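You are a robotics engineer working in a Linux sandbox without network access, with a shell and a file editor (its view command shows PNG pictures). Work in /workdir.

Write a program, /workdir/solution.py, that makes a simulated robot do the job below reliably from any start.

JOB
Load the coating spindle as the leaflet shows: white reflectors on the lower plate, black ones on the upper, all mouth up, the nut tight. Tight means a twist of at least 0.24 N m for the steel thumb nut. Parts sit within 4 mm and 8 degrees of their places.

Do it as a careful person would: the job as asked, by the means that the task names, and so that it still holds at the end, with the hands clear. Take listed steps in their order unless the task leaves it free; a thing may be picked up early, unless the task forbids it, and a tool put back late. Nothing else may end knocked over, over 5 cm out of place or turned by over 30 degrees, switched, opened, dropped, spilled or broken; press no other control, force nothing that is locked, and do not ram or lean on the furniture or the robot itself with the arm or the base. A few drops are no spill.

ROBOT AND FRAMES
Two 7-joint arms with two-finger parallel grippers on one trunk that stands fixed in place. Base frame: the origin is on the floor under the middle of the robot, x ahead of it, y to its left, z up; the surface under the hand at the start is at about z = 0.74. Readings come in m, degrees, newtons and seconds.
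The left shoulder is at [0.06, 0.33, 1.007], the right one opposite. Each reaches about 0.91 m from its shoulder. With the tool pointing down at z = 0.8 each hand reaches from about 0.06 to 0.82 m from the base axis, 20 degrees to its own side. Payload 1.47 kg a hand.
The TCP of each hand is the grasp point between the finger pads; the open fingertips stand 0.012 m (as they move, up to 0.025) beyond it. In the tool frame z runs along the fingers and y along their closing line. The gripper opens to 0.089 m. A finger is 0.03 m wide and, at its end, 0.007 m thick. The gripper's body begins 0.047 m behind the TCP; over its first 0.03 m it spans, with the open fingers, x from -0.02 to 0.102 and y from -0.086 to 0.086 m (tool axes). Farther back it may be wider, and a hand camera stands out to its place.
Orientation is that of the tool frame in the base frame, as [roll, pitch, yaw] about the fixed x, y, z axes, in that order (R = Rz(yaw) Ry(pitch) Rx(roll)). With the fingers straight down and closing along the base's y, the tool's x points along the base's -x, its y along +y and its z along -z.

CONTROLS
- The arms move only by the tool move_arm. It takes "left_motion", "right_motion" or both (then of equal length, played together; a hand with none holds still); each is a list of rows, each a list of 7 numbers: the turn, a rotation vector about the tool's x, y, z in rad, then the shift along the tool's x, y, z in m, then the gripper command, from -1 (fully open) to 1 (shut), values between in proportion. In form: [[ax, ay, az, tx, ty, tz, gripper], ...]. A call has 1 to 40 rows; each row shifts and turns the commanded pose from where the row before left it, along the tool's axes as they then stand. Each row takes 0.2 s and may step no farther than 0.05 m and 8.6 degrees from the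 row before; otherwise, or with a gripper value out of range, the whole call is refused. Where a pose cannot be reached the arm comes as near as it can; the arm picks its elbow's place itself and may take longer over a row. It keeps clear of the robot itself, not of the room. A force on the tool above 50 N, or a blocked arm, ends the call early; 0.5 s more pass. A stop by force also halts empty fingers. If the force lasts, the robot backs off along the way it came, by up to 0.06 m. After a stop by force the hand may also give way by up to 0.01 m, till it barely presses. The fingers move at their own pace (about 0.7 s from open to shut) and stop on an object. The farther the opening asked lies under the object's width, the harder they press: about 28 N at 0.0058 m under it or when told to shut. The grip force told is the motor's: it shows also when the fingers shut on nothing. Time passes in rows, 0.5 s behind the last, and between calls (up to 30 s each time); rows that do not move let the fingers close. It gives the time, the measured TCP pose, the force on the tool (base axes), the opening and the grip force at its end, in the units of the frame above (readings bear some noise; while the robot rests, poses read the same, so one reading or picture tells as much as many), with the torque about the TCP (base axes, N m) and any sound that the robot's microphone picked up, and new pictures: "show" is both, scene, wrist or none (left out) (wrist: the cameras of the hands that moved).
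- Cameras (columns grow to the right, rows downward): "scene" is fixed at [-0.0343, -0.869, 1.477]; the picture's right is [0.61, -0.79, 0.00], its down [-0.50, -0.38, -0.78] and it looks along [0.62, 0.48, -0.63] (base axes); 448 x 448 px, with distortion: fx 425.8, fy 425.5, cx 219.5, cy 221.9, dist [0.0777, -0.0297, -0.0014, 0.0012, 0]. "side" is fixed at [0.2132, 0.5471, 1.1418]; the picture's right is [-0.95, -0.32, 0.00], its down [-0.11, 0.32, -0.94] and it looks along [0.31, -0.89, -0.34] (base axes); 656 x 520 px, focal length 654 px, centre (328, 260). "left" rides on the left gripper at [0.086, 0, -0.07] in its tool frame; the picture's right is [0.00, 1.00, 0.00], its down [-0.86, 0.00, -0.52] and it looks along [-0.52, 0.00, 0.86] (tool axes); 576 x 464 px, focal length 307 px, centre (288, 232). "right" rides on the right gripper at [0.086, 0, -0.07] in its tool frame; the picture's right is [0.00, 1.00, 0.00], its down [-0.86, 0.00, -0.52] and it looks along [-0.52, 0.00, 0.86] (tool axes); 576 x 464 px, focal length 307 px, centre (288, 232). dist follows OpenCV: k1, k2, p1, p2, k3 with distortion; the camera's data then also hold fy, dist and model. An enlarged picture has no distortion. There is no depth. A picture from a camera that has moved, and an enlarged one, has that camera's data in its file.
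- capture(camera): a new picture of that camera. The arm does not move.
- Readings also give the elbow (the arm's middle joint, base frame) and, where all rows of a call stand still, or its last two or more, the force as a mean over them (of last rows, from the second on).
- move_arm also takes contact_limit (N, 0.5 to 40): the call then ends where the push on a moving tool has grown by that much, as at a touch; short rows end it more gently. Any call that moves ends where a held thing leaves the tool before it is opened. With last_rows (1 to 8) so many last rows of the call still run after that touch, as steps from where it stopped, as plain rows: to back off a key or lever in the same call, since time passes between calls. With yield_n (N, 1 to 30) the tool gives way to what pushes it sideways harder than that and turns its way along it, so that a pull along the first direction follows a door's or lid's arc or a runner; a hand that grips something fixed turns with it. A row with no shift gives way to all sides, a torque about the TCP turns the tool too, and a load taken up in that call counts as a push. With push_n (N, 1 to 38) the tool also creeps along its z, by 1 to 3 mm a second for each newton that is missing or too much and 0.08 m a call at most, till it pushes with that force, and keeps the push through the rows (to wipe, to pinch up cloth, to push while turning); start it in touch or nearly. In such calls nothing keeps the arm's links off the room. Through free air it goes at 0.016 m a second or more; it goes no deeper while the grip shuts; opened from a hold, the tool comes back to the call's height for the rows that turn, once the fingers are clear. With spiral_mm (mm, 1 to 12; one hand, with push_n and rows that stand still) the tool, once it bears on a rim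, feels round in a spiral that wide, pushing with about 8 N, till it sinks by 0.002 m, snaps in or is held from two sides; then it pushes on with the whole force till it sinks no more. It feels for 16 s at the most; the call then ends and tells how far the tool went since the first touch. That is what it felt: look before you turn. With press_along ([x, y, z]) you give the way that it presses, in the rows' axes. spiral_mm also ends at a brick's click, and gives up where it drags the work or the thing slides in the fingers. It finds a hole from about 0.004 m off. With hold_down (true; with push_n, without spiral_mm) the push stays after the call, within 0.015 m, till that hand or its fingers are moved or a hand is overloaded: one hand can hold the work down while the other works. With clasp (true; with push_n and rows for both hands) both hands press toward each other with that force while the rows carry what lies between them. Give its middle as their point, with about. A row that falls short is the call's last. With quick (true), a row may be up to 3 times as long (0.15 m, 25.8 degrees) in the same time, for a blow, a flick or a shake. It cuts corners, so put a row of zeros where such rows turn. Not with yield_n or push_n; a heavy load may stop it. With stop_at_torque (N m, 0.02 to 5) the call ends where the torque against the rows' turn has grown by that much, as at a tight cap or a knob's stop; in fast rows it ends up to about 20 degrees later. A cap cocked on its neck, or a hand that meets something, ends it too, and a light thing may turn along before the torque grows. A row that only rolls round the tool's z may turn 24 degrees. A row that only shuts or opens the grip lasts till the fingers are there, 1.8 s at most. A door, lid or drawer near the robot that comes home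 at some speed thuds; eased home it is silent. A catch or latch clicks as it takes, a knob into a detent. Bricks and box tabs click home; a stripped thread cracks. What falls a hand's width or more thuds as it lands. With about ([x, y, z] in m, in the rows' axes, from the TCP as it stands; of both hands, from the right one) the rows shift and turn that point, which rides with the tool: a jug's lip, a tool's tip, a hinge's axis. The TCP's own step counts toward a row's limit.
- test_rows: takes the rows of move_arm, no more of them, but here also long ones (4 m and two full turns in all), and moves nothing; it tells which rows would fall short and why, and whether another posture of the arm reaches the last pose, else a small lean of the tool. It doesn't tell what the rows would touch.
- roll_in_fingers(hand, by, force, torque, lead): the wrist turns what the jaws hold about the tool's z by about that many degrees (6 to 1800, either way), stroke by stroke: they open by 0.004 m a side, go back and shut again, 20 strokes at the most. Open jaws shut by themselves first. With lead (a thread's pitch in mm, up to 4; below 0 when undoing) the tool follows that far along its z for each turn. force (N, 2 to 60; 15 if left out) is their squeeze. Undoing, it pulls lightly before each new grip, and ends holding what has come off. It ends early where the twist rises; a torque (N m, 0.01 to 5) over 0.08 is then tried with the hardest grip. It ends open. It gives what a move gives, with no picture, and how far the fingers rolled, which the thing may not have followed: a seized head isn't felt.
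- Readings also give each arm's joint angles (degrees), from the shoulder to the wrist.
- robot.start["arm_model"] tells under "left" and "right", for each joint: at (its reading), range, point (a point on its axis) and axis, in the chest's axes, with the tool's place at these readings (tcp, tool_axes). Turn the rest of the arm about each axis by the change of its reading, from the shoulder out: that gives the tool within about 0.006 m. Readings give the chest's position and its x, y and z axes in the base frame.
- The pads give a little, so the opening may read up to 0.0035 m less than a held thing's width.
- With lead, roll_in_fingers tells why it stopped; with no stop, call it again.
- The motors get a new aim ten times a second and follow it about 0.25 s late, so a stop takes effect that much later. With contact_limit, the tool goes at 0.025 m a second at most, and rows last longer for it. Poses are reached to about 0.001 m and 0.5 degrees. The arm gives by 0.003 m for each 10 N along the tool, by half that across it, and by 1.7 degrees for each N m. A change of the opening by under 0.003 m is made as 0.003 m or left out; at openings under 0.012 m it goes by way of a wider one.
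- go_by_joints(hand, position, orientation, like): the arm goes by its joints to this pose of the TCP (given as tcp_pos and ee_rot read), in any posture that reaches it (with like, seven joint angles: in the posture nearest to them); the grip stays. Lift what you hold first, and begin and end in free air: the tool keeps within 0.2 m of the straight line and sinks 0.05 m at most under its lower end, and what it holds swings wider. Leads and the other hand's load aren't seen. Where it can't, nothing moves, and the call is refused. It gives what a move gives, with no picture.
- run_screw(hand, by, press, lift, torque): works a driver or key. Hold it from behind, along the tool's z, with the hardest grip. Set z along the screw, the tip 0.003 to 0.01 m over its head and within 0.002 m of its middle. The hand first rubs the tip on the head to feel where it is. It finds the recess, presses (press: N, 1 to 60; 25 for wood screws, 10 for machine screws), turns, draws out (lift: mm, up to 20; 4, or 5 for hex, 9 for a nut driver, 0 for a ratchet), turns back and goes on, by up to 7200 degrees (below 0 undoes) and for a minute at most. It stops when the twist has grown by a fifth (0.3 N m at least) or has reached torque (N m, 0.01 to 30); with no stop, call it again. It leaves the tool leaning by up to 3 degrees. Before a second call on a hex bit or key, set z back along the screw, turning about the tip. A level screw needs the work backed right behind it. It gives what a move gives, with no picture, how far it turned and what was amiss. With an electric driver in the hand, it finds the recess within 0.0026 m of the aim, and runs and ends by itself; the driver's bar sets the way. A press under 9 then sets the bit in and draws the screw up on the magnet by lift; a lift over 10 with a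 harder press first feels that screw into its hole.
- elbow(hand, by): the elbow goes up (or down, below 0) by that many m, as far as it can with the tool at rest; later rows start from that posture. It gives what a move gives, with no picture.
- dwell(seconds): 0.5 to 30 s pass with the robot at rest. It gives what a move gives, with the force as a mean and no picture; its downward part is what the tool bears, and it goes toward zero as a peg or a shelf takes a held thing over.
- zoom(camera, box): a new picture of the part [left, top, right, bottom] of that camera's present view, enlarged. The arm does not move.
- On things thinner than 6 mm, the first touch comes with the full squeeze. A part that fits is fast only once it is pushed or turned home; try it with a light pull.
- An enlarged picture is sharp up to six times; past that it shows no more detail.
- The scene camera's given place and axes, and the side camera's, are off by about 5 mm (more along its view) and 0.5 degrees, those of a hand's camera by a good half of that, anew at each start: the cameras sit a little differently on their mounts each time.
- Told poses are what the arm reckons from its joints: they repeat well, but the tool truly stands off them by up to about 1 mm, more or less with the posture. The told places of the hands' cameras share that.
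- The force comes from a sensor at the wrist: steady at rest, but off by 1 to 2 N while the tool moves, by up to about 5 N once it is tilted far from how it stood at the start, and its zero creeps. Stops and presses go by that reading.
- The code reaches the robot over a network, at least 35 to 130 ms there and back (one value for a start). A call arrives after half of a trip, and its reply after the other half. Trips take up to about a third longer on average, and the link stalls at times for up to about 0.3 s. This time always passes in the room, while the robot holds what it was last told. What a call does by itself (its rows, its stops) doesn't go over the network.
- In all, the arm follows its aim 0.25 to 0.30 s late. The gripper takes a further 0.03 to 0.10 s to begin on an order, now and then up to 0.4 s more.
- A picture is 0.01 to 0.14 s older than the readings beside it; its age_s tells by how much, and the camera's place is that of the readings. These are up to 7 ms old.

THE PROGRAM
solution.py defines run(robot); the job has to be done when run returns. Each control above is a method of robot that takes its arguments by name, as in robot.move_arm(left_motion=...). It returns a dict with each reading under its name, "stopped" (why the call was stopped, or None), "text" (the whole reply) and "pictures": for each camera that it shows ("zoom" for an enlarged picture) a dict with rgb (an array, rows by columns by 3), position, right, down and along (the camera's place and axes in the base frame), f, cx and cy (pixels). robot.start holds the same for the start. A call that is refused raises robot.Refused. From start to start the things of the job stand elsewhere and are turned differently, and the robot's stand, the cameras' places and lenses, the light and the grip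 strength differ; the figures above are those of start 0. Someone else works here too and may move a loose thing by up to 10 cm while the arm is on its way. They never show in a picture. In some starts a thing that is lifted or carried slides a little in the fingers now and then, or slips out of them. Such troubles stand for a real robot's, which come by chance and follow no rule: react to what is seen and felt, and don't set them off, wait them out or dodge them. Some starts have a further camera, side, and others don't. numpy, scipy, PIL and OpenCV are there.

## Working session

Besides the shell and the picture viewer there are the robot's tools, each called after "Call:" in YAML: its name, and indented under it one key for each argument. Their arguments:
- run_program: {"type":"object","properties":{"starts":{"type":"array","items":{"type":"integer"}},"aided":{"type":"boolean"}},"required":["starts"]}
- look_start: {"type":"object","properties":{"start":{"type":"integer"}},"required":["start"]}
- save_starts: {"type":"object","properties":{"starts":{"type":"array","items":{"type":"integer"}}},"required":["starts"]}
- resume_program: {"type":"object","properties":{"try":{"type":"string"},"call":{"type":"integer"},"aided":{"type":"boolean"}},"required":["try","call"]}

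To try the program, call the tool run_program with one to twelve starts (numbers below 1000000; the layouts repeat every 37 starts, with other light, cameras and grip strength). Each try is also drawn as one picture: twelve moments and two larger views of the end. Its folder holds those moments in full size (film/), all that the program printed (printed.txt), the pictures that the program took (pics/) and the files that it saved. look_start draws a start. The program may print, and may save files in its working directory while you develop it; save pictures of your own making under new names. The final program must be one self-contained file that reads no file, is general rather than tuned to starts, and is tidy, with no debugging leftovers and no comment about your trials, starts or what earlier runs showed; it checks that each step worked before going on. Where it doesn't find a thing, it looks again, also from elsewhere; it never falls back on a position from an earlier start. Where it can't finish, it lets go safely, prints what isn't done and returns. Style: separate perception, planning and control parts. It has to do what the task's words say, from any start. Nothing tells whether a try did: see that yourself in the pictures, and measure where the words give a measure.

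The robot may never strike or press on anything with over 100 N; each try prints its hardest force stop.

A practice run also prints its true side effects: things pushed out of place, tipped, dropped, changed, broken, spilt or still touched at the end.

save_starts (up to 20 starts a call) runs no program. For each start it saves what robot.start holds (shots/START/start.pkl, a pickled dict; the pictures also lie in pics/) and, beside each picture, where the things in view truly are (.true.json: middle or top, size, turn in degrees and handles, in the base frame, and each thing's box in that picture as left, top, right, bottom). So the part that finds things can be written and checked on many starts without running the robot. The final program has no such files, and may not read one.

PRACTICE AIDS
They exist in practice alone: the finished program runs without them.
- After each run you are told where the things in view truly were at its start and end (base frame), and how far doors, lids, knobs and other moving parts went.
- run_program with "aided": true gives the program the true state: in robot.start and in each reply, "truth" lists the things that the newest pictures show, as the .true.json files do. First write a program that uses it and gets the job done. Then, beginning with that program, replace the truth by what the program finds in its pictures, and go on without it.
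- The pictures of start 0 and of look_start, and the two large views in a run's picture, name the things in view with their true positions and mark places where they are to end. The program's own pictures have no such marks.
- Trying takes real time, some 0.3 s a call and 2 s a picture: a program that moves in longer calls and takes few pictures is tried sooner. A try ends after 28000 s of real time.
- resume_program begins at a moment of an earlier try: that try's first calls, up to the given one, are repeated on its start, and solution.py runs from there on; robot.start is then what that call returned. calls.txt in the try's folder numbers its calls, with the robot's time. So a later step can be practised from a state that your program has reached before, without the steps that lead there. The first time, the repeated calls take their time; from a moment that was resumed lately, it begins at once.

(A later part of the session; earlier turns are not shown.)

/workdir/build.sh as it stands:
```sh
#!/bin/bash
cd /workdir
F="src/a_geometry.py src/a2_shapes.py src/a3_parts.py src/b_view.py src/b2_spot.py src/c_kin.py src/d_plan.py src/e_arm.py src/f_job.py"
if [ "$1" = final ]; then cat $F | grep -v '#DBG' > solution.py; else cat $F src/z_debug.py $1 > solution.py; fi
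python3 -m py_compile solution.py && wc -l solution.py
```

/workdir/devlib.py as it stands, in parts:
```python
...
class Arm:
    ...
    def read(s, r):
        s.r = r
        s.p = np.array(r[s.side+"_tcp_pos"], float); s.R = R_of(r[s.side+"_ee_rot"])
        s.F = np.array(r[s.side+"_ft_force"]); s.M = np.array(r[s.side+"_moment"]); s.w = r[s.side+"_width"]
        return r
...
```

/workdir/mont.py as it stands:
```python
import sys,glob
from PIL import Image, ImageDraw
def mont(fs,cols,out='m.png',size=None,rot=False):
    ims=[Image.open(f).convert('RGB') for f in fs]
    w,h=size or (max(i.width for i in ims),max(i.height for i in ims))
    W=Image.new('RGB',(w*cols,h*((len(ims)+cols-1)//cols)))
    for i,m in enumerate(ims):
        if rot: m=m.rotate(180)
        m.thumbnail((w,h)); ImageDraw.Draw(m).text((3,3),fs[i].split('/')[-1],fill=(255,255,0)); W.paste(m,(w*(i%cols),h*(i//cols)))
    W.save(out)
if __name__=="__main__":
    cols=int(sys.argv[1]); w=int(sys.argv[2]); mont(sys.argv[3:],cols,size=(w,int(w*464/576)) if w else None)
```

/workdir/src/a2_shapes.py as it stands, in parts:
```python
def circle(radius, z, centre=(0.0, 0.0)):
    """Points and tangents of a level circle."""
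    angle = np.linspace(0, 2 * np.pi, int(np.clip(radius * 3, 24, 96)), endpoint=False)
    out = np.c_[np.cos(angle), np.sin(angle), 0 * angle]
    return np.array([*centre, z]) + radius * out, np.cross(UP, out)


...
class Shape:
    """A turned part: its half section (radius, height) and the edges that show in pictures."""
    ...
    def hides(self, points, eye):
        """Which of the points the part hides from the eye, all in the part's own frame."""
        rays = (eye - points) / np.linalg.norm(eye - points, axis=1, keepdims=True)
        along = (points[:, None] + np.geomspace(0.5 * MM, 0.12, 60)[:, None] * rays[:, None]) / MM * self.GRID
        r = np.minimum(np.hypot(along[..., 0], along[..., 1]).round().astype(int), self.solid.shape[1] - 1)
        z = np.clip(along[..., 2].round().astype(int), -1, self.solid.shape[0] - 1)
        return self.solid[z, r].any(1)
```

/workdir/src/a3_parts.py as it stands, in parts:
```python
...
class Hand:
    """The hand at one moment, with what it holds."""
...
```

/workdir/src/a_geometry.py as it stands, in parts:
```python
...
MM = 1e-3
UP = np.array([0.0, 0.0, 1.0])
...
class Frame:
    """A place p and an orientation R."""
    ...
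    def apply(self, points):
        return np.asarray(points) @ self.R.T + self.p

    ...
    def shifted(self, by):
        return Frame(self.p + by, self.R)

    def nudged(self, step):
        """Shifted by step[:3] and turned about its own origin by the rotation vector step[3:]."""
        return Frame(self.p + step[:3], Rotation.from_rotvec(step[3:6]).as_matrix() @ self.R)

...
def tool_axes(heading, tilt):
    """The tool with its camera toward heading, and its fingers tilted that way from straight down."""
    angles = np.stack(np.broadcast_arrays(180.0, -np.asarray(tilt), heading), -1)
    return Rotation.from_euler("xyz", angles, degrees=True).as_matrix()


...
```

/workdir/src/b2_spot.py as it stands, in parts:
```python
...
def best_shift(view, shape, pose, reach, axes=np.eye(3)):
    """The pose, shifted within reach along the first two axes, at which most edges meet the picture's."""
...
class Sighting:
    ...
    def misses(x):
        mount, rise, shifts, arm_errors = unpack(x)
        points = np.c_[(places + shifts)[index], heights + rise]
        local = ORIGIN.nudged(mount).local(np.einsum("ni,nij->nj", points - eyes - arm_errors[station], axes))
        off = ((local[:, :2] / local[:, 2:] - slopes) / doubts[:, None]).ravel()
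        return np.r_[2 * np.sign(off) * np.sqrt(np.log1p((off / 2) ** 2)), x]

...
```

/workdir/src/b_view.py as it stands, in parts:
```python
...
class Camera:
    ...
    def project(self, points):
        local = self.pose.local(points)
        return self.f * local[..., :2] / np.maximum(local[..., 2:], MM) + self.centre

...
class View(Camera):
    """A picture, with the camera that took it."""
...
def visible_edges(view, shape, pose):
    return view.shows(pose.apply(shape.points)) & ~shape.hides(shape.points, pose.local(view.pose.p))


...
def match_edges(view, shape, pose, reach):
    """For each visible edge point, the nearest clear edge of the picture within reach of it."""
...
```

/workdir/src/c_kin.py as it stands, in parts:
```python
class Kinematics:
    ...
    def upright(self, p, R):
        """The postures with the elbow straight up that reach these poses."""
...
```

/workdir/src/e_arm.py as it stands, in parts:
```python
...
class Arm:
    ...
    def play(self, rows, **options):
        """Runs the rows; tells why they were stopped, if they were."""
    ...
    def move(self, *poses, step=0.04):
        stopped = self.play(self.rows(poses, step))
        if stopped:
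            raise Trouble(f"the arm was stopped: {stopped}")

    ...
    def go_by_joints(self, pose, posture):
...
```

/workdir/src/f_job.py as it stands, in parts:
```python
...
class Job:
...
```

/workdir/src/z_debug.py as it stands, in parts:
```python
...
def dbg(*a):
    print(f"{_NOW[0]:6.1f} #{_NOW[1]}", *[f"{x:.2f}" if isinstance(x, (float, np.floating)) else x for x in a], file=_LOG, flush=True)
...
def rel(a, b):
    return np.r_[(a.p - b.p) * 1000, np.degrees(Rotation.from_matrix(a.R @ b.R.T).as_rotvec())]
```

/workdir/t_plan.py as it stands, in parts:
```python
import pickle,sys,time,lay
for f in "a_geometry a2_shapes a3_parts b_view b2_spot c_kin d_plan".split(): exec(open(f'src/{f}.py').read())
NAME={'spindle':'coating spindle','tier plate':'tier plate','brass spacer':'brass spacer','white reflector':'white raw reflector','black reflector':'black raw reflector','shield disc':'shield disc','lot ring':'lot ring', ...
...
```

View /workdir/runs/011_start0/film.png

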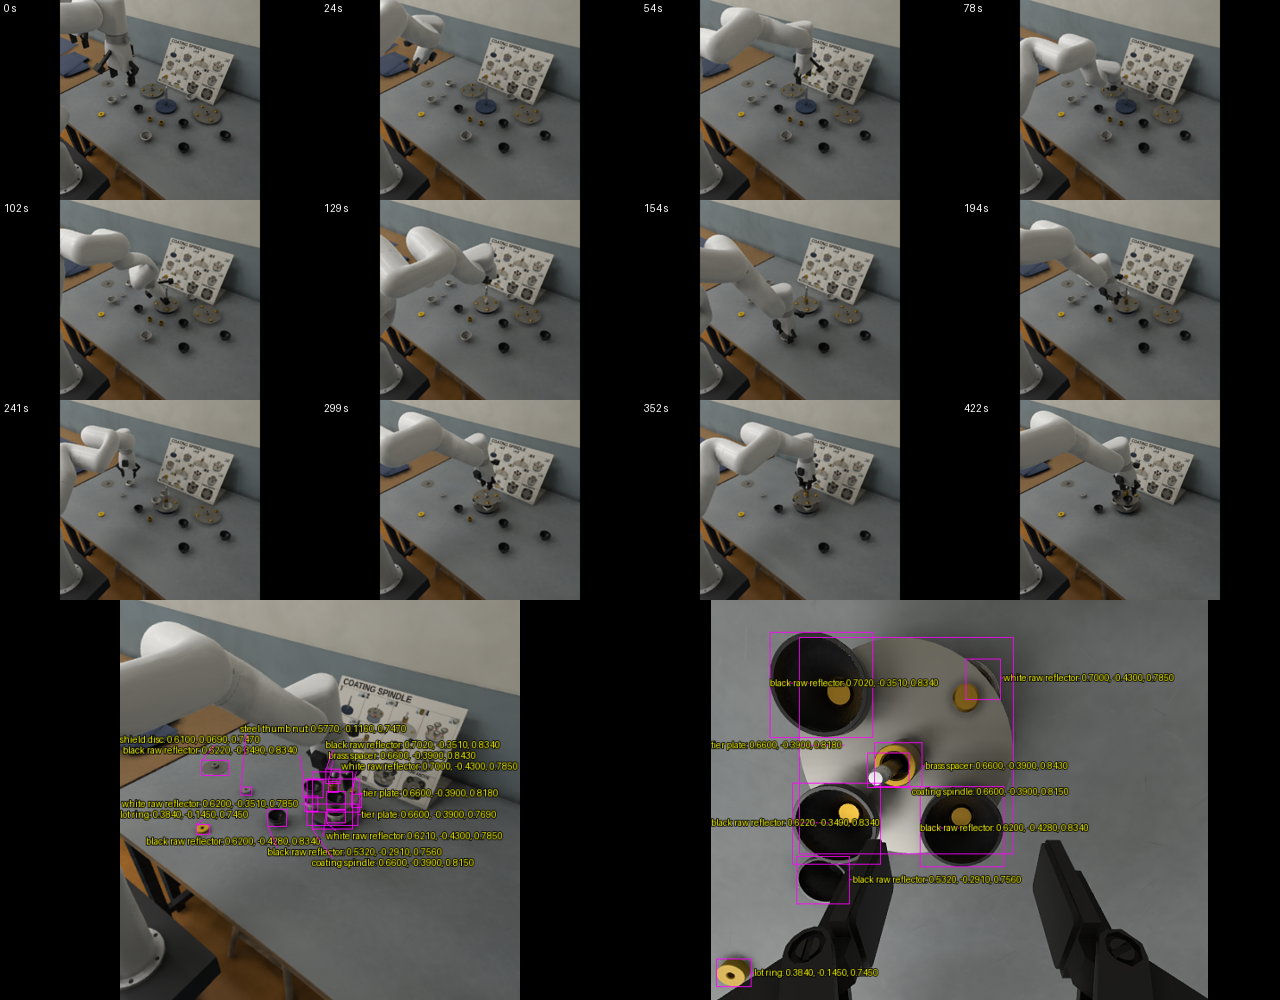

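```bash
cd /workdir && grep -v "view\|stops so far: 1, the hardest at 50 N'\]" runs/011_start0/log.txt | cut -c1-200 | sed -n '30,62p'; echo ...; grep "PICK\|held \[\|mark \[\|lower\|seated \[\|stand\|grasp" runs/011_start0/log.txt | cut -c1-200 | tail -n 56; python3 mont.py 4 432 $(ls runs/011_start0/v*jpg | grep "shaft\|held\|mark" | head -20)
```

```text
  75.2 #36    down False [-0.57 -0.19 -0.96  0.24  0.1  -0.13] [ 0.1 -0.2  0.4]
  76.0 #37    settle [ 0.13  0.61  0.44 -0.17 -0.17 -0.07]
  76.8 #38    settle [ 0.43  0.11  0.64  0.24  0.1  -0.13]
  77.6 #39    settle [-0.27 -0.49 -1.06 -0.17 -0.17  0.43]
  78.5 #40    settle [ 0.53  0.31  0.54  0.24  0.1  -0.13]
  81.7 #42    grasp tier plate w 25.50 27.40 [ 0.4 -0.2  0.3]
  81.7 #42    stand [-15.64  12.47  60.  ]
  81.7 #42    travel 19 top 994.60 to [ 640.26 -372.05  994.6 ] [-38.56  35.  ]
  88.9 #45    straighten [ 76.  19. -80. 119.  -6.  30.  44.] [  2.   4.  -1. 117. -38.  36.  66.]
  89.7 #46    held [-0.14 -0.38 -0.21  0.19 -0.04 -0.32] world [0.05 0.44 0.08 0.01 0.05 0.37] 0.54 291
  89.7 #46    mark [ 1.51 -0.3   0.    0.    0.   -0.  ] 0.08 48
  92.0 #48    settle [-0.44  0.22 -0.01  0.07 -0.13 -0.08]
  92.9 #49    settle [-0.54  0.02  0.19  0.07 -0.13 -0.08]
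  93.7 #50    settle [ 0.96 -0.28 -0.81 -0.25  0.39  0.42]
  94.5 #51    settle [-0.44 -0.18  0.19  0.14 -0.05 -0.08]
 101.8 #53    TEXT ["stopped in row 28 (right hand): the force on the tool changed by as much as was asked; the commanded pose now lies on the row's line, as far along as the tool got"]
 101.8 #53    lower True [-1.14  0.12 -2.21  0.07  0.   -0.14] F [-0.5  0.5  0.8] [0.06, 0.0, 0.0]
 104.0 #55    seated [-1.57  0.35 -0.    0.    0.   89.9 ] 0.45
 104.0 #55 PICK brass spacer [ 530.72 -453.22  740.  ] tilt 35.00 -60.00 30.00 loads True
 105.1 #56    travel 11 top 937.68 to [ 526.87 -446.54  833.01] [-60.  35.]
 109.3 #59    seen [ 0.27 -0.2  -0.    0.    0.   -0.06] 0.54
 110.4 #60    settle [-0.44  0.24 -0.61 -0.34  0.18  0.27]
 111.2 #61    settle [-0.14 -0.76  0.29 -0.01 -0.19 -0.19]
 112.0 #62    settle [-0.04  0.94  0.39 -0.09 -0.24 -0.18]
 112.8 #63    settle [-0.14 -0.96 -0.61  0.3   0.08  0.26]
 115.2 #65    down False [-0.04 -0.16 -0.71 -0.09 -0.24  0.22] [ 0.1 -0.6  0. ]
 116.0 #66    settle [-0.14 -0.06 -0.51 -0.09 -0.24  0.22]
 116.8 #67    settle [ 0.86  0.34  0.69  0.06  0.51 -0.39]
 117.7 #68    settle [-0.14 -0.36  0.29 -0.05 -0.31  0.17]
 118.5 #69    settle [-0.14 -0.36 -0.51 -0.   -0.19  0.11]
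 120.9 #71    grasp brass spacer w 23.20 27.30 [ 0.  -0.4 -0.1]
 120.9 #71    stand [-17.32 -10.    15.  ]
 120.9 #71    travel 27 top 942.57 to [ 636.52 -403.43  939.5 ] [30.  34.7]
...
 174.2 #113 PICK white reflector [ 803.57 -469.24  740.  ] tilt 15.00 -15.00 0.00 loads True
 189.9 #128    grasp white reflector w 50.50 21.80 [ 0.1 -0.1  0.1]
 189.9 #128    stand [-30.   0.  15.]
 194.6 #131    held [-0.32 -0.92  0.08 -0.12 -0.4  -0.03] world [-0.29  0.92 -0.17 -0.12  0.4   0.  ] 0.59 154
 194.6 #131    mark [ 1.97  0.43 -0.   -0.   -0.   -4.16] 0.51 60
 201.2 #138    lower False [-0.35  0.25 -1.95  0.07 -0.3   0.05] F [ 0.2  0.  -0.1] [0.06, 0.04, -0.01]
 203.6 #140    seated [  1.     0.47  -0.     0.    -0.   -14.01] 0.57
 203.6 #140 PICK white reflector [ 493.67 -113.85  740.  ] tilt 0.00 30.00 15.00 loads True
 222.9 #157    grasp white reflector w 51.50 27.30 [-0.2 -0.2  0.4]
 222.9 #157    stand [-19.32  -5.18  15.  ]
 227.7 #161    held [ 0.15 -0.03 -0.06  0.14 -0.    0.  ] world [ 0.13  0.06  0.06  0.14  0.04 -0.  ] 0.57 127
 227.7 #161    mark [ 0.55  1.77 -0.    0.   -0.   -0.15] 0.51 62
 234.1 #168    lower False [-0.11  0.27 -2.24 -0.07 -0.33 -0.1 ] F [-0.3  0.5  1.3] [0.04, 0.01, -0.01]
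 236.3 #170    seated [ 0.72  0.26 -0.    0.    0.   15.99] 0.51
 236.3 #170 PICK white reflector [685.51 -69.83 740.  ] tilt 0.00 30.00 -15.00 loads True
 249.6 #181    grasp white reflector w 51.20 27.20 [ 0.1 -0.4  0.1]
 249.6 #181    stand [-9.66  2.59 30.  ]
 256.3 #185    held [ 0.15 -0.42 -0.34  0.12  0.32  0.  ] world [ 0.26  0.37  0.34  0.04 -0.34  0.  ] 0.52 125
 256.3 #185    mark [-0.03 -0.4  -0.   -0.   -0.    0.4 ] 0.59 62
 263.5 #192    lower False [ 0.32  0.79 -1.46 -0.32 -0.14 -0.1 ] F [-0.1  0.2  0. ] [0.06, 0.01, -0.01]
 265.7 #194    seated [ 1.16  0.25 -0.    0.    0.   46.75] 0.55
 265.7 #194 PICK tier plate [ 742.91 -606.03  740.  ] tilt 15.00 0.00 -8.06 loads True
 282.8 #209    grasp tier plate w 25.50 27.90 [ 0.1 -0.2  0.2]
 282.8 #209    stand [-9.89  1.47 45.  ]
 287.0 #212    held [-0.44 -0.06  0.06  0.06  0.15  0.51] world [-0.39  0.12 -0.17  0.16 -0.17 -0.47] 0.59 226
 287.0 #212    mark [-0.06 -1.41 -0.   -0.    0.    0.  ] 0.15 36
 296.6 #219    lower False [ 0.19  0.79 -1.67 -0.02 -0.05  0.04] F [-0.3  2.3  1. ] [0.17, 0.05, 0.01]
 298.8 #221    seated [ 0.34  0.83 -0.   -0.    0.   -0.35] 0.48
 298.8 #221 PICK brass spacer [ 516.79 -386.71  740.  ] tilt 0.00 45.00 0.00 loads True
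 316.2 #237    grasp brass spacer w 24.00 27.20 [ 0.  -0.6  0.2]
 316.2 #237    stand [-10.  -0.  15.]
 320.1 #240    held [ 0.15 -0.36  0.14 -0.12  0.21 -0.  ] world [ 0.15  0.36 -0.14 -0.12 -0.21 -0.  ] 0.63 74
 320.1 #240    mark [ 0.02  0.03 -0.   -0.   -0.   -0.02] 0.74 48
 328.3 #247    lower False [ 0.33  0.37 -2.44  0.18 -0.11  0.3 ] F [-1.9 -1.2  0.9] [0.03, 0.07, 0.0]
 330.9 #249    seated [ 0.95  0.81 -0.    0.    0.   46.26] 0.52
 330.9 #249 PICK black reflector [ 591.47 -550.67  740.  ] tilt 0.00 -30.00 0.00 loads True
 343.6 #260    grasp black reflector w 50.00 17.00 [ 0.2 -0.4 -0.2]
 343.6 #260    stand [ 0.  0. 30.]
 348.7 #263    held [0.83 0.44 0.02 0.01 0.22 0.  ] world [ 0.83 -0.45 -0.02  0.01 -0.22  0.  ] 0.45 120
 348.7 #263    mark [ 1.05 -0.09 -0.    0.   -0.   -0.05] 0.56 62
 355.9 #270    lower False [-0.65 -0.12 -2.42  0.01 -0.02 -0.1 ] F [-0.5 -0.5  0. ] [0.06, 0.02, 0.0]
 358.1 #272    seated [  0.43  -0.62   0.    -0.     0.   -28.1 ] 0.42
 358.1 #272 PICK black reflector [ 459.97 -633.98  740.  ] tilt 0.00 -30.00 0.00 loads True
 376.9 #288    grasp black reflector w 50.80 27.40 [ 0.1 -0.3  0. ]
 376.9 #288    stand [-20.  -0.  15.]
 382.1 #292    held [ 0.09 -0.28 -0.21  0.22  0.15  0.  ] world [ 0.08  0.28  0.21  0.22 -0.15 -0.  ] 0.54 122
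 382.1 #292    mark [ 2.26  1.15 -0.    0.   -0.   -0.05] 0.49 62
 388.6 #299    lower False [-0.9   0.1  -1.99 -0.18  0.05 -0.  ] F [0.1 0.1 0. ] [0.05, 0.03, -0.01]
 390.8 #301    seated [  0.15  -0.37   0.    -0.     0.   -28.02] 0.44
 390.8 #301 PICK black reflector [ 644.56 -750.51  740.  ] tilt 15.00 -30.00 0.00 loads True
 408.8 #317    grasp black reflector w 50.50 21.80 [ 0.4 -0.1 -0.3]
 408.8 #317    stand [-30.   0.  15.]
 413.4 #320    held [-0.44 -0.24 -0.27 -0.    0.1  -0.  ] world [-0.49  0.25  0.14 -0.   -0.1   0.  ] 0.60 151
 413.4 #320    mark [-0.46  2.19 -0.    0.   -0.   -5.93] 0.52 60
 419.9 #327    lower False [-0.22  0.1  -1.96 -0.2  -0.2   0.1 ] F [-0.1 -0.1  0.2] [0.05, 0.03, -0.01]
 422.2 #329    seated [  0.8   -0.47  -0.    -0.     0.   -32.5 ] 0.45
```

View /workdir/m.png

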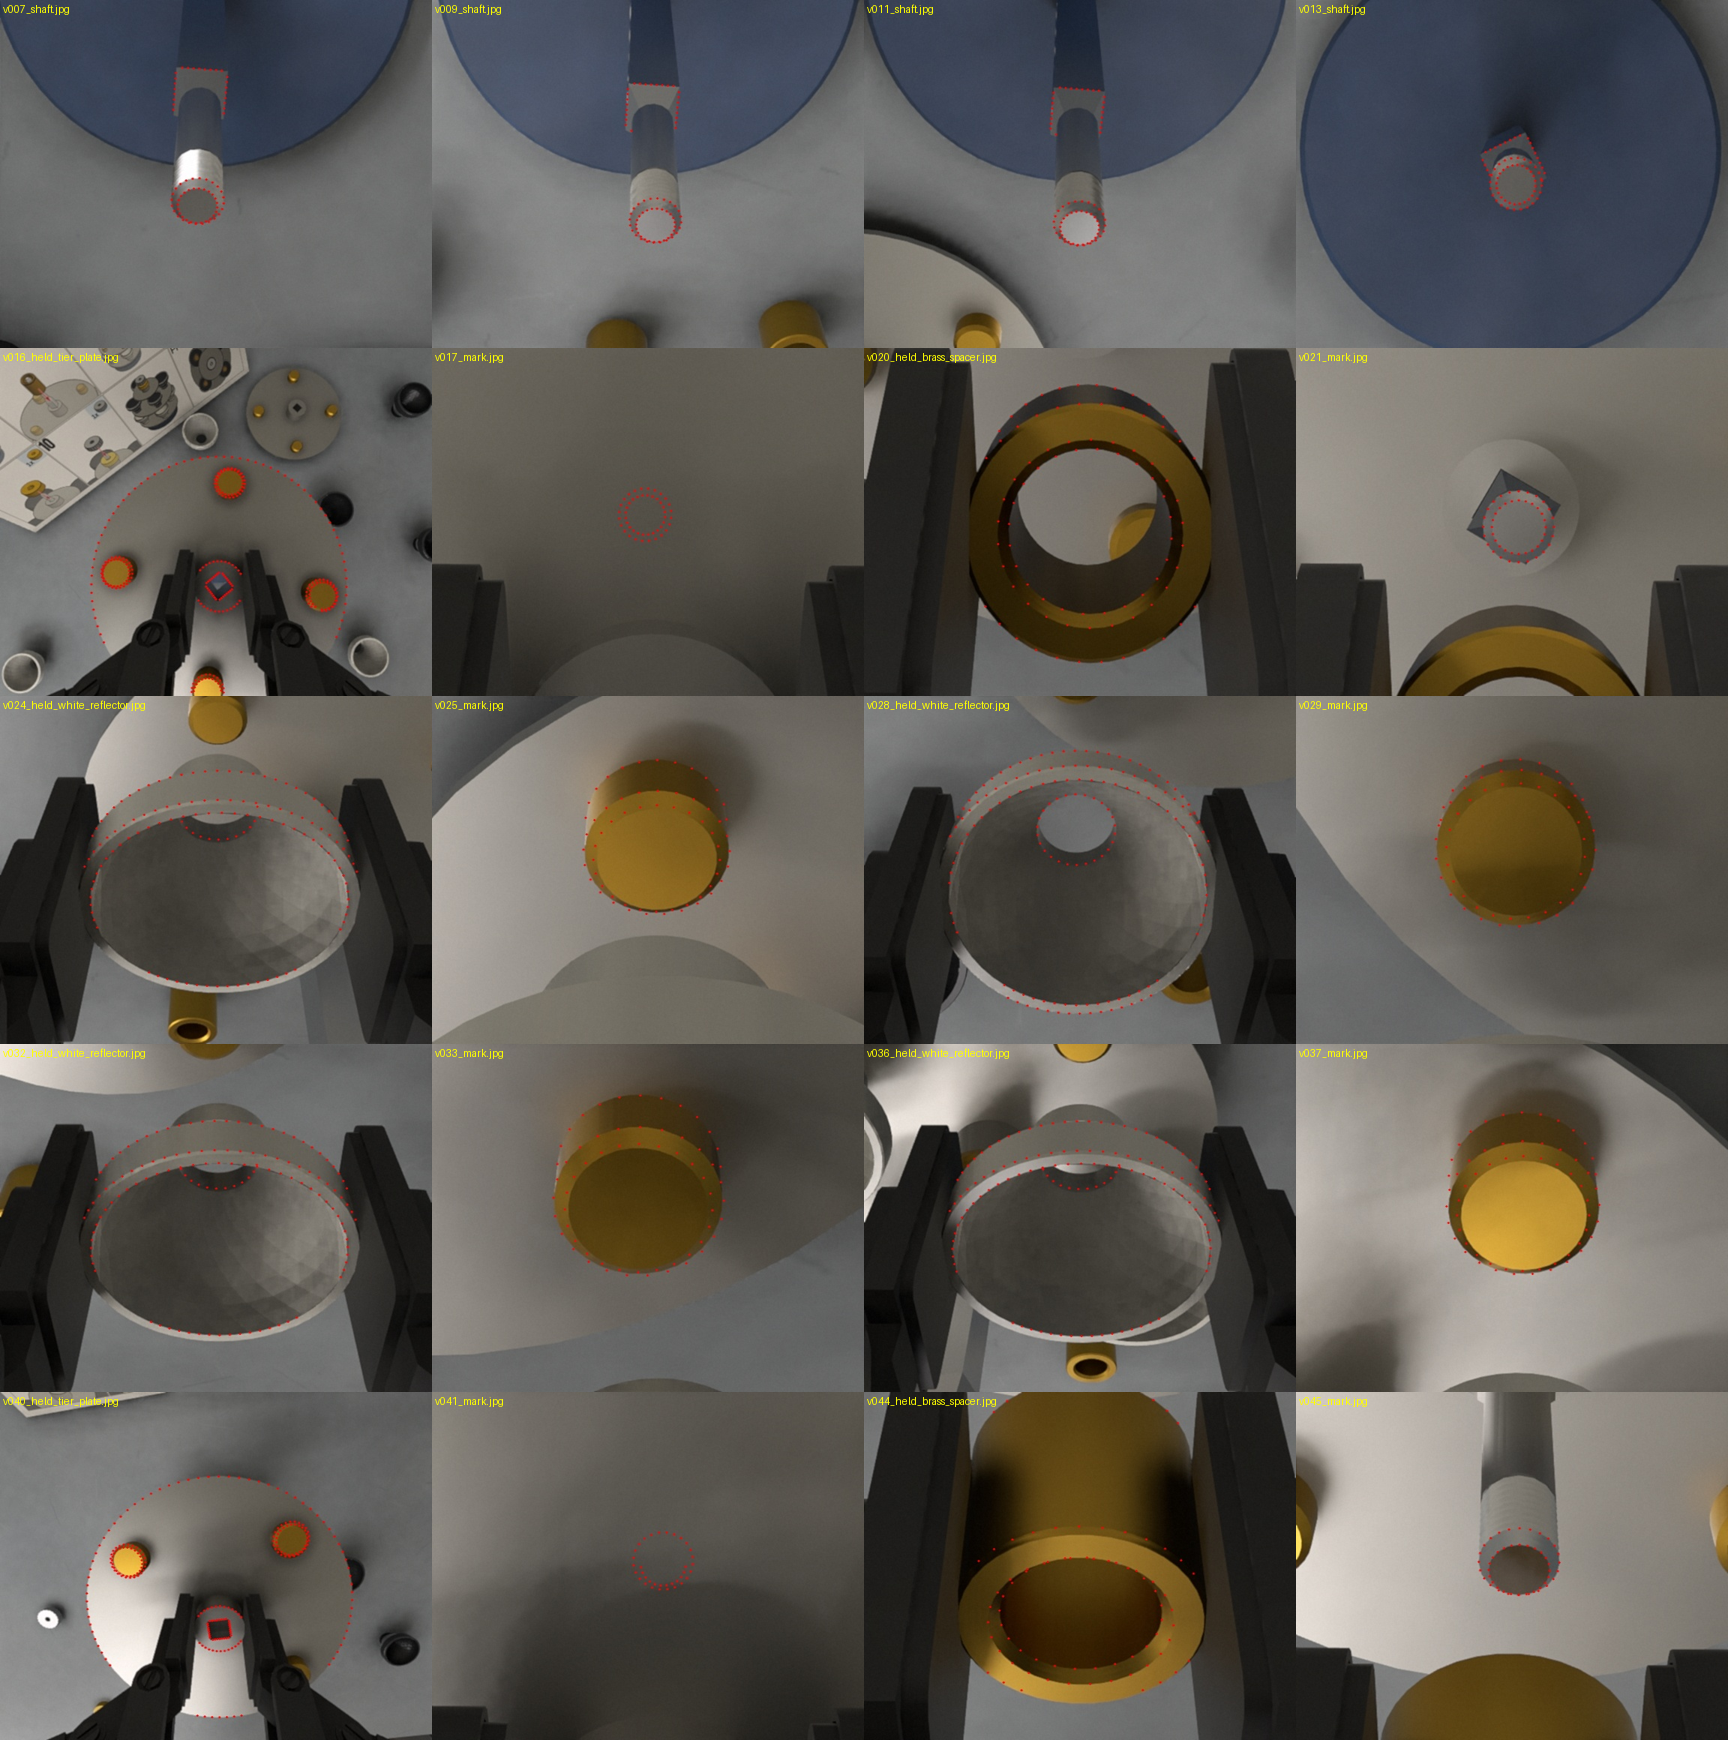

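```bash
cd /workdir && cat > x_exp.py <<'E'

def run(robot):
    job = Job(robot); a = job.arm; idle = job.idle_arm
    idle.move(idle.pose.shifted(0.05 * UP), Frame(np.array([0.35, 0.5, 1.15]), idle.pose.R))
    g = Frame(np.array([0.6, -0.39, 1.0]), tool_axes(0, 0))
    q = a.kinematics.upright(g.p[None], g.R[None])[0][0]
    a.go_by_joints(g, q); dbg("j", rel(a.pose, g))
    cmd = g
    def step(d, n=1, **kw):
        nonlocal cmd
        a.play([[0, 0, 0, *(cmd.R.T @ (np.array(d) * MM / n)).tolist(), -1.0]] * n, **kw); cmd = cmd.shifted(np.array(d) * MM)
        dbg(rel(cmd, g)[:3], "err", rel(a.pose, cmd), np.degrees(a.joints))
    for i in range(3): step([0, 0, 0])
    for i in range(12): step([0.25, 0, 0])
    for i in range(8): step([-0.25, 0, 0])
    for i in range(10): step([0, 0.25, 0])
    for i in range(10): step([0, 0, -4])
    for i in range(4): step([0, 0, -8], 3, contact_limit=6)
E
./build.sh x_exp.py
```

```text
1329 solution.py
```

Call:
run_program:
  starts: [0]

```text
start 0: the program ran to its end; ended at 47 s after 49 calls; force stops 0; side effects: none; picture: runs/012_start0/film.png
truly, at the start (base frame, m): tier plate middle [0.728, -0.228, 0.753], turned -96.0 degrees; brass spacer middle [0.53, -0.454, 0.751], turned -132.0 degrees; white raw reflector middle [0.406, -0.455, 0.756], turned -72.0 degrees; white raw reflector middle [0.685, -0.071, 0.756], turned -52.0 degrees; white raw reflector middle [0.802, -0.47, 0.756], turned -178.0 degrees; white raw reflector middle [0.493, -0.115, 0.756], turned 1.0 degrees; tier plate middle [0.742, -0.607, 0.753], turned -82.0 degrees; brass spacer middle [0.516, -0.388, 0.751], turned 15.0 degrees; black raw reflector middle [0.643, -0.751, 0.756], turned -48.0 degrees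; black raw reflector middle [0.46, -0.634, 0.756], turned 171.0 degrees; black raw reflector middle [0.532, -0.291, 0.756], turned -148.0 degrees; black raw reflector middle [0.59, -0.551, 0.756], turned 105.0 degrees; shield disc middle [0.61, 0.069, 0.747], turned -148.0 degrees; lot ring middle [0.384, -0.145, 0.745], turned 75.0 degrees; steel thumb nut middle [0.577, -0.116, 0.747], turned 24.0 degrees; coating spindle middle [0.66, -0.39, 0.815], turned -90.0 degrees
truly, at the end (base frame, m): tier plate middle [0.728, -0.228, 0.753], turned -96.0 degrees; brass spacer middle [0.53, -0.454, 0.751], turned -132.0 degrees; white raw reflector middle [0.406, -0.455, 0.756], turned -72.0 degrees; white raw reflector middle [0.685, -0.071, 0.756], turned -52.0 degrees; white raw reflector middle [0.802, -0.47, 0.756], turned -178.0 degrees; white raw reflector middle [0.493, -0.115, 0.756], turned 1.0 degrees; tier plate middle [0.742, -0.607, 0.753], turned -82.0 degrees; brass spacer middle [0.516, -0.388, 0.751], turned 15.0 degrees; black raw reflector middle [0.643, -0.751, 0.756], turned -48.0 degrees; black raw reflector middle [0.46, -0.634, 0.756], turned 171.0 degrees; black raw reflector middle [0.532, -0.291, 0.756], turned -148.0 degrees; black raw reflector middle [0.59, -0.551, 0.756], turned 105.0 degrees; shield disc middle [0.61, 0.069, 0.747], turned -148.0 degrees; lot ring middle [0.384, -0.145, 0.745], turned 75.0 degrees; steel thumb nut middle [0.577, -0.116, 0.747], turned 24.0 degrees; coating spindle middle [0.66, -0.39, 0.815], turned -90.0 degrees
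```

```bash
cd /workdir && cat runs/012_start0/log.txt | cut -c8-170
```

```text
#4 j [ 0.4  0.3  0.3 -0.2  0.   0. ]
#5 [0. 0. 0.] err [ 0.1  0.1  0.3 -0.2  0.  -0.1] [-7.  13.2  0.8 95.1 -0.4 71.8 -6. ]
#6 [0. 0. 0.] err [ 0.2  0.1  0.3 -0.2  0.  -0.1] [-7.  13.2  0.8 95.  -0.4 71.8 -6. ]
#7 [0. 0. 0.] err [ 0.2  0.1  0.3 -0.2  0.  -0.1] [-7.  13.2  0.8 95.  -0.4 71.8 -6. ]
#8 [0.25 0.   0.  ] err [-0.05  0.1   0.3  -0.2   0.   -0.1 ] [-7.  13.2  0.8 95.  -0.4 71.8 -6. ]
#9 [0.5 0.  0. ] err [-0.3  0.1  0.3 -0.2  0.  -0.1] [-7.  13.2  0.8 95.  -0.4 71.8 -6. ]
#10 [0.75 0.   0.  ] err [-0.55  0.1   0.3  -0.2   0.   -0.1 ] [-7.  13.2  0.8 95.  -0.4 71.8 -6. ]
#11 [1. 0. 0.] err [-0.8  0.1  0.3 -0.2  0.  -0.1] [-7.  13.2  0.8 95.  -0.4 71.8 -6. ]
#12 [1.25 0.   0.  ] err [ 0.15 -0.1   0.2  -0.2   0.   -0.1 ] [-7.  13.5  0.8 94.7 -0.4 71.9 -6. ]
#13 [1.5 0.  0. ] err [ 0.1 -0.1  0.2 -0.2  0.  -0.1] [-7.  13.4  0.8 94.7 -0.4 71.9 -6. ]
#14 [1.75 0.   0.  ] err [-0.25 -0.1   0.2  -0.2   0.   -0.1 ] [-7.  13.4  0.8 94.7 -0.4 71.9 -6. ]
#15 [2. 0. 0.] err [-0.4 -0.1  0.2 -0.2  0.  -0.1] [-7.  13.4  0.8 94.7 -0.4 71.9 -6. ]
#16 [2.25 0.   0.  ] err [-0.65 -0.1   0.2  -0.2   0.   -0.1 ] [-7.  13.4  0.8 94.7 -0.4 71.9 -6. ]
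#17 [2.5 0.  0. ] err [-1.  -0.1  0.2 -0.2  0.  -0.1] [-7.  13.4  0.8 94.7 -0.4 71.9 -6. ]
#18 [2.75 0.   0.  ] err [-1.25 -0.1   0.2  -0.2   0.   -0.1 ] [-7.  13.4  0.8 94.7 -0.4 71.9 -6. ]
#19 [3. 0. 0.] err [-0.5  0.9  0.3 -0.2  0.  -0.1] [-6.9 13.6  0.8 94.5 -0.4 71.9 -5.9]
#20 [2.75 0.   0.  ] err [-0.35  0.7   0.3  -0.2   0.   -0.1 ] [-6.9 13.6  0.8 94.5 -0.4 71.9 -5.9]
#21 [2.5 0.  0. ] err [ 0.   0.7  0.3 -0.2  0.  -0.1] [-6.9 13.6  0.8 94.5 -0.4 71.9 -5.9]
#22 [2.25 0.   0.  ] err [-0.65 -0.3   0.1  -0.2   0.   -0.1 ] [-7.  13.4  0.8 94.7 -0.4 71.9 -6. ]
#23 [2. 0. 0.] err [-0.3 -0.1  0.1 -0.2  0.  -0.1] [-6.9 13.4  0.8 94.7 -0.4 71.9 -6. ]
#24 [1.75 0.   0.  ] err [-0.05 -0.1   0.1  -0.2   0.   -0.1 ] [-6.9 13.4  0.8 94.7 -0.4 71.9 -6. ]
#25 [1.5 0.  0. ] err [ 0.2 -0.1  0.1 -0.2  0.  -0.1] [-6.9 13.4  0.8 94.7 -0.4 71.9 -6. ]
#26 [1.25 0.   0.  ] err [ 0.45 -0.1   0.1  -0.2   0.   -0.1 ] [-6.9 13.4  0.8 94.7 -0.4 71.9 -6. ]
#27 [1. 0. 0.] err [ 0.7 -0.2  0.1 -0.2  0.  -0.1] [-6.9 13.4  0.8 94.7 -0.4 71.9 -6. ]
#28 [1.   0.25 0.  ] err [ 0.    0.65  0.3  -0.2   0.   -0.1 ] [-6.9 13.3  0.8 94.9 -0.4 71.8 -5.9]
#29 [1.  0.5 0. ] err [-0.1  0.   0.2 -0.2  0.  -0.1] [-6.9 13.3  0.8 94.9 -0.4 71.8 -5.9]
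#30 [1.   0.75 0.  ] err [-0.1  -0.25  0.2  -0.2   0.   -0.1 ] [-6.9 13.3  0.8 94.9 -0.4 71.8 -5.9]
#31 [1. 1. 0.] err [-0.1 -0.5  0.2 -0.2  0.  -0.1] [-6.9 13.3  0.8 94.9 -0.4 71.8 -5.9]
#32 [1.   1.25 0.  ] err [-0.1  -0.75  0.2  -0.2   0.   -0.1 ] [-6.9 13.3  0.8 94.9 -0.4 71.8 -5.9]
#33 [1.  1.5 0. ] err [-0.8 -0.3  0.2 -0.2  0.  -0.1] [-6.9 13.2  0.8 95.1 -0.4 71.8 -5.9]
#34 [1.   1.75 0.  ] err [-0.9  -0.65  0.2  -0.2   0.   -0.1 ] [-6.9 13.2  0.8 95.1 -0.4 71.8 -5.9]
#35 [1. 2. 0.] err [-0.7 -0.8  0.3 -0.2  0.  -0.1] [-6.9 13.2  0.8 95.  -0.4 71.8 -5.8]
#36 [1.   2.25 0.  ] err [ 0.1  -0.35  0.   -0.2   0.   -0.1 ] [-6.8 13.3  0.9 94.9 -0.4 71.8 -5.8]
#37 [1.  2.5 0. ] err [ 0.1 -0.6  0.  -0.2  0.  -0.1] [-6.8 13.3  0.9 94.9 -0.4 71.8 -5.8]
#38 [ 1.   2.5 -4. ] err [ 0.  -0.7  0.  -0.2  0.  -0.1] [-6.8 13.4  0.9 95.4 -0.4 71.2 -5.8]
#39 [ 1.   2.5 -8. ] err [-0.1 -0.3 -0.2 -0.2  0.  -0.1] [-6.8 13.5  0.8 96.  -0.4 70.6 -5.8]
#40 [  1.    2.5 -12. ] err [ 0.1 -0.5 -0.2 -0.2  0.  -0.1] [-6.8 13.6  0.8 96.5 -0.4 69.9 -5.8]
#41 [  1.    2.5 -16. ] err [ 0.1 -0.6 -0.2 -0.2  0.  -0.1] [-6.8 13.7  0.8 97.  -0.4 69.3 -5.8]
#42 [  1.    2.5 -20. ] err [ 0.1 -0.6 -0.4 -0.2  0.  -0.1] [-6.8 13.8  0.8 97.5 -0.4 68.7 -5.8]
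#43 [  1.    2.5 -24. ] err [-0.1 -0.6 -0.5 -0.2  0.  -0.1] [-6.8 14.   0.8 98.  -0.4 68.  -5.8]
#44 [  1.    2.5 -28. ] err [ 0.  -0.8 -0.4 -0.2  0.  -0.1] [-6.8 14.1  0.8 98.5 -0.4 67.4 -5.8]
#45 [  1.    2.5 -32. ] err [ 0.1 -0.5  0.1 -0.2  0.  -0.1] [-6.8 14.2  0.8 98.9 -0.4 66.9 -5.8]
#46 [  1.    2.5 -36. ] err [-0.1 -0.5 -0.2 -0.2  0.  -0.1] [-6.8 14.4  0.8 99.4 -0.4 66.2 -5.7]
#47 [  1.    2.5 -40. ] err [ 0.  -0.5 -0.2 -0.2  0.1 -0.1] [-6.8 14.5  0.8 99.9 -0.4 65.7 -5.7]
#48 [  1.    2.5 -48. ] err [ 0.3 -0.6  0.1 -0.2  0.  -0.1] [ -6.8  14.9   0.8 100.7  -0.4  64.4  -5.7]
#49 [  1.    2.5 -56. ] err [-0.1 -0.6 -0.8 -0.2  0.  -0.1] [ -6.8  15.2   0.8 101.7  -0.4  63.1  -5.7]
#50 [  1.    2.5 -64. ] err [ 0.1 -0.6 -0.4 -0.2  0.  -0.1] [ -6.8  15.6   0.8 102.4  -0.4  62.   -5.7]
#51 [  1.    2.5 -72. ] err [ 0.3 -0.6 -0.5 -0.2  0.  -0.1] [ -6.7  16.1   0.8 103.1  -0.4  60.8  -5.7]
```

```bash
cd /workdir
cat > dv.py <<'E'
import pickle,glob,sys
for f in "a_geometry a2_shapes a3_parts b_view b2_spot c_kin d_plan".split(): exec(open(f'/workdir/src/{f}.py').read())
np.set_printoptions(precision=2,suppress=True,linewidth=170)
def load(jpg):
    d=pickle.load(open(jpg[:jpg.rindex('/')+5]+'.pkl','rb'))
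    R=d['pose'][1]
    v=View(dict(rgb=cv2.imdecode(d['png'],1),right=R[:,0],down=R[:,1],along=R[:,2],position=d['pose'][0],f=d['f'],cx=d['centre'][0]+.5,cy=d['centre'][1]+.5),Hand(Frame(*d['hand'][:2]),d['hand'][2]),np.zeros(6))
    v.told=Frame(*d['told']); v.over=[Frame(*o) for o in d['over']]; v.name=jpg
    return v
def draw(v,shape,pose,k=1.5,gain=True):
    im=v.rgb.astype(np.float32)
    if gain: im=255*(im/np.percentile(im,99)).clip(0,1)**0.7
    im=cv2.resize(im.astype(np.uint8),None,fx=k,fy=k,interpolation=cv2.INTER_CUBIC)[...,::-1].copy()
    for u in v.project(pose.apply(shape.points[visible_edges(v,shape,pose)])):
        cv2.circle(im,tuple((((u+.5)*k-.5)*16).round().astype(int).tolist()),18,(0,0,255),-1,cv2.LINE_AA,4)
    cv2.putText(im,v.name[5:],(3,14),0,0.5,(0,255,255)); return im
def sheet(ims,cols):
    ims=ims+[ims[0]*0]*(-len(ims)%cols)
    cv2.imwrite('/workdir/m.png',np.vstack([np.hstack(ims[i:i+cols]) for i in range(0,len(ims),cols)]))
def refine(views,poses,section,circles,free,zdoubt=0.4,extra=(),reach=0.8):
    """circles: list of [r,z,(cx,cy)]; free: list of (r_free,z_free)"""
    C=np.array([c[:2] for c in circles],float); poses=list(poses)
    cen=[c[2] if len(c)>2 else [(0,0)] for c in circles]
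    def mk(C):
        E=[circle(r,z,cc) for (r,z),cs in zip(C,cen) for cc in cs]; own=np.concatenate([[i]*len(circle(C[i][0],0)[0]) for i,cs in enumerate(cen) for _ in cs])
        return Shape(section,E),own
    for w in (reach,reach*0.6,0.35,0.3):
        sh,own=mk(C); M=[match_edges(v,sh,p,w*MM) for v,p in zip(views,poses)]
        out=np.cross(sh.tangents,UP); n=len(C); fr=np.array(free,float)
        def res(x):
            d=x[:2*n].reshape(n,2)*fr; r=[]
            for i,(m,p) in enumerate(zip(M,poses)):
                pts=m.points+(d[own[m.index],0:1]*out[m.index]+d[own[m.index],1:2]*UP)*MM
                s=x[2*n+5*i:2*n+5*i+5]; q=p.nudged(np.r_[s[:3]*[2,2,zdoubt]*MM,s[3:]*0.004,0])
                r.append(replace(m,points=pts).misses(q)*np.sqrt(m.weights)/0.15)
            return np.r_[np.concatenate(r),x*0.7]
        x=least_squares(res,np.zeros(2*n+5*len(views)),loss='cauchy').x
        C=C+x[:2*n].reshape(n,2)*fr
        for i in range(len(poses)):
            s=x[2*n+5*i:2*n+5*i+5]; poses[i]=poses[i].nudged(np.r_[s[:3]*[2,2,zdoubt]*MM,s[3:]*0.004,0])
    sh,own=mk(C)
    for i,c in enumerate(C):
        mm=np.concatenate([m.misses(p)[own[m.index]==i] for m,p in zip(M,poses)]) if len(own)==len(out) else []
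        print('  circle',c,len(mm),np.median(np.abs(mm)).round(3) if len(mm) else '')
    return sh,poses
E
python3 - <<'E'
import re
s=open('/workdir/src/a2_shapes.py').read()
s=s.replace('''        along = (points[:, None] + np.geomspace(0.5 * MM, 0.12, 60)[:, None] * rays[:, None]) / MM * self.GRID
''','''        steps = np.r_[np.geomspace(0.5, 4, 8), np.arange(5.5, 160, 1.5)]
        along = (points[:, None] / MM + steps[:, None] * rays[:, None]) * self.GRID
''')
open('/workdir/src/a2_shapes.py','w').write(s)
E
cat > /tmp/r.py <<'E'
exec(open('dv.py').read())
D='runs/011_start0/'
V=[load(f) for f in sorted(glob.glob(D+'*mark.jpg'))]
V=[v for v in V if abs(v.over[0].p[2]-0.74)>0.01]
P=[v.over[0].shifted(-2.5*MM*UP) for v in V]
sec=[(0,0),(8.1,0),(8.1,7.3),(6.7,8.5),(0,8.5)]
sh=Shape(sec,[circle(6.8,8.5),circle(8.3,7.1),circle(8.3,0.1)])
P=[best_shift(v,sh,p,3*MM)[0] for v,p in zip(V,P)]
sh,P=refine(V,P,sec,[[6.8,8.5],[8.3,7.1],[8.3,0.1]],[(1,1),(1,1),(1,0)],zdoubt=0.1)
ims=[draw(v,sh,p,1) for v,p in zip(V,P)][:3]
V=[load(f) for f in sorted(glob.glob(D+'*held*reflector.jpg'))]
sec=[(9.2, 0), (12, 0), (12, 6), (25.8, 25), (25.8, 32.6), (25.6, 33), (23.8, 33), (23.8, 26), (9.2, 6.1)]
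sh,P=refine(V,[v.over[0] for v in V],sec,[[26,32.6],[23.6,33],[26,25],[8.9,0.1],[8.9,6.1],[12,0.1]],[(1,1),(1,0),(1,1),(1,0),(1,1),(1,0)],zdoubt=0.2,reach=1.2)
ims+=[draw(v,sh,p,1) for v,p in zip(V,P)][:6]
sheet(ims,3)
E
python3 /tmp/r.py
```

```text
  circle [7.01 9.17] 167 0.019
  circle [8.5  7.58] 175 0.017
  circle [8.49 0.1 ] 93 0.024
  circle [26.43 32.7 ] 269 0.049
  circle [23.85 33.  ] 371 0.076
  circle [26.42 24.95] 189 0.047
  circle [9.23 0.1 ] 65 0.039
  circle [9.14 6.47] 110 0.051
  circle [11.97  0.1 ] 62 0.048
```

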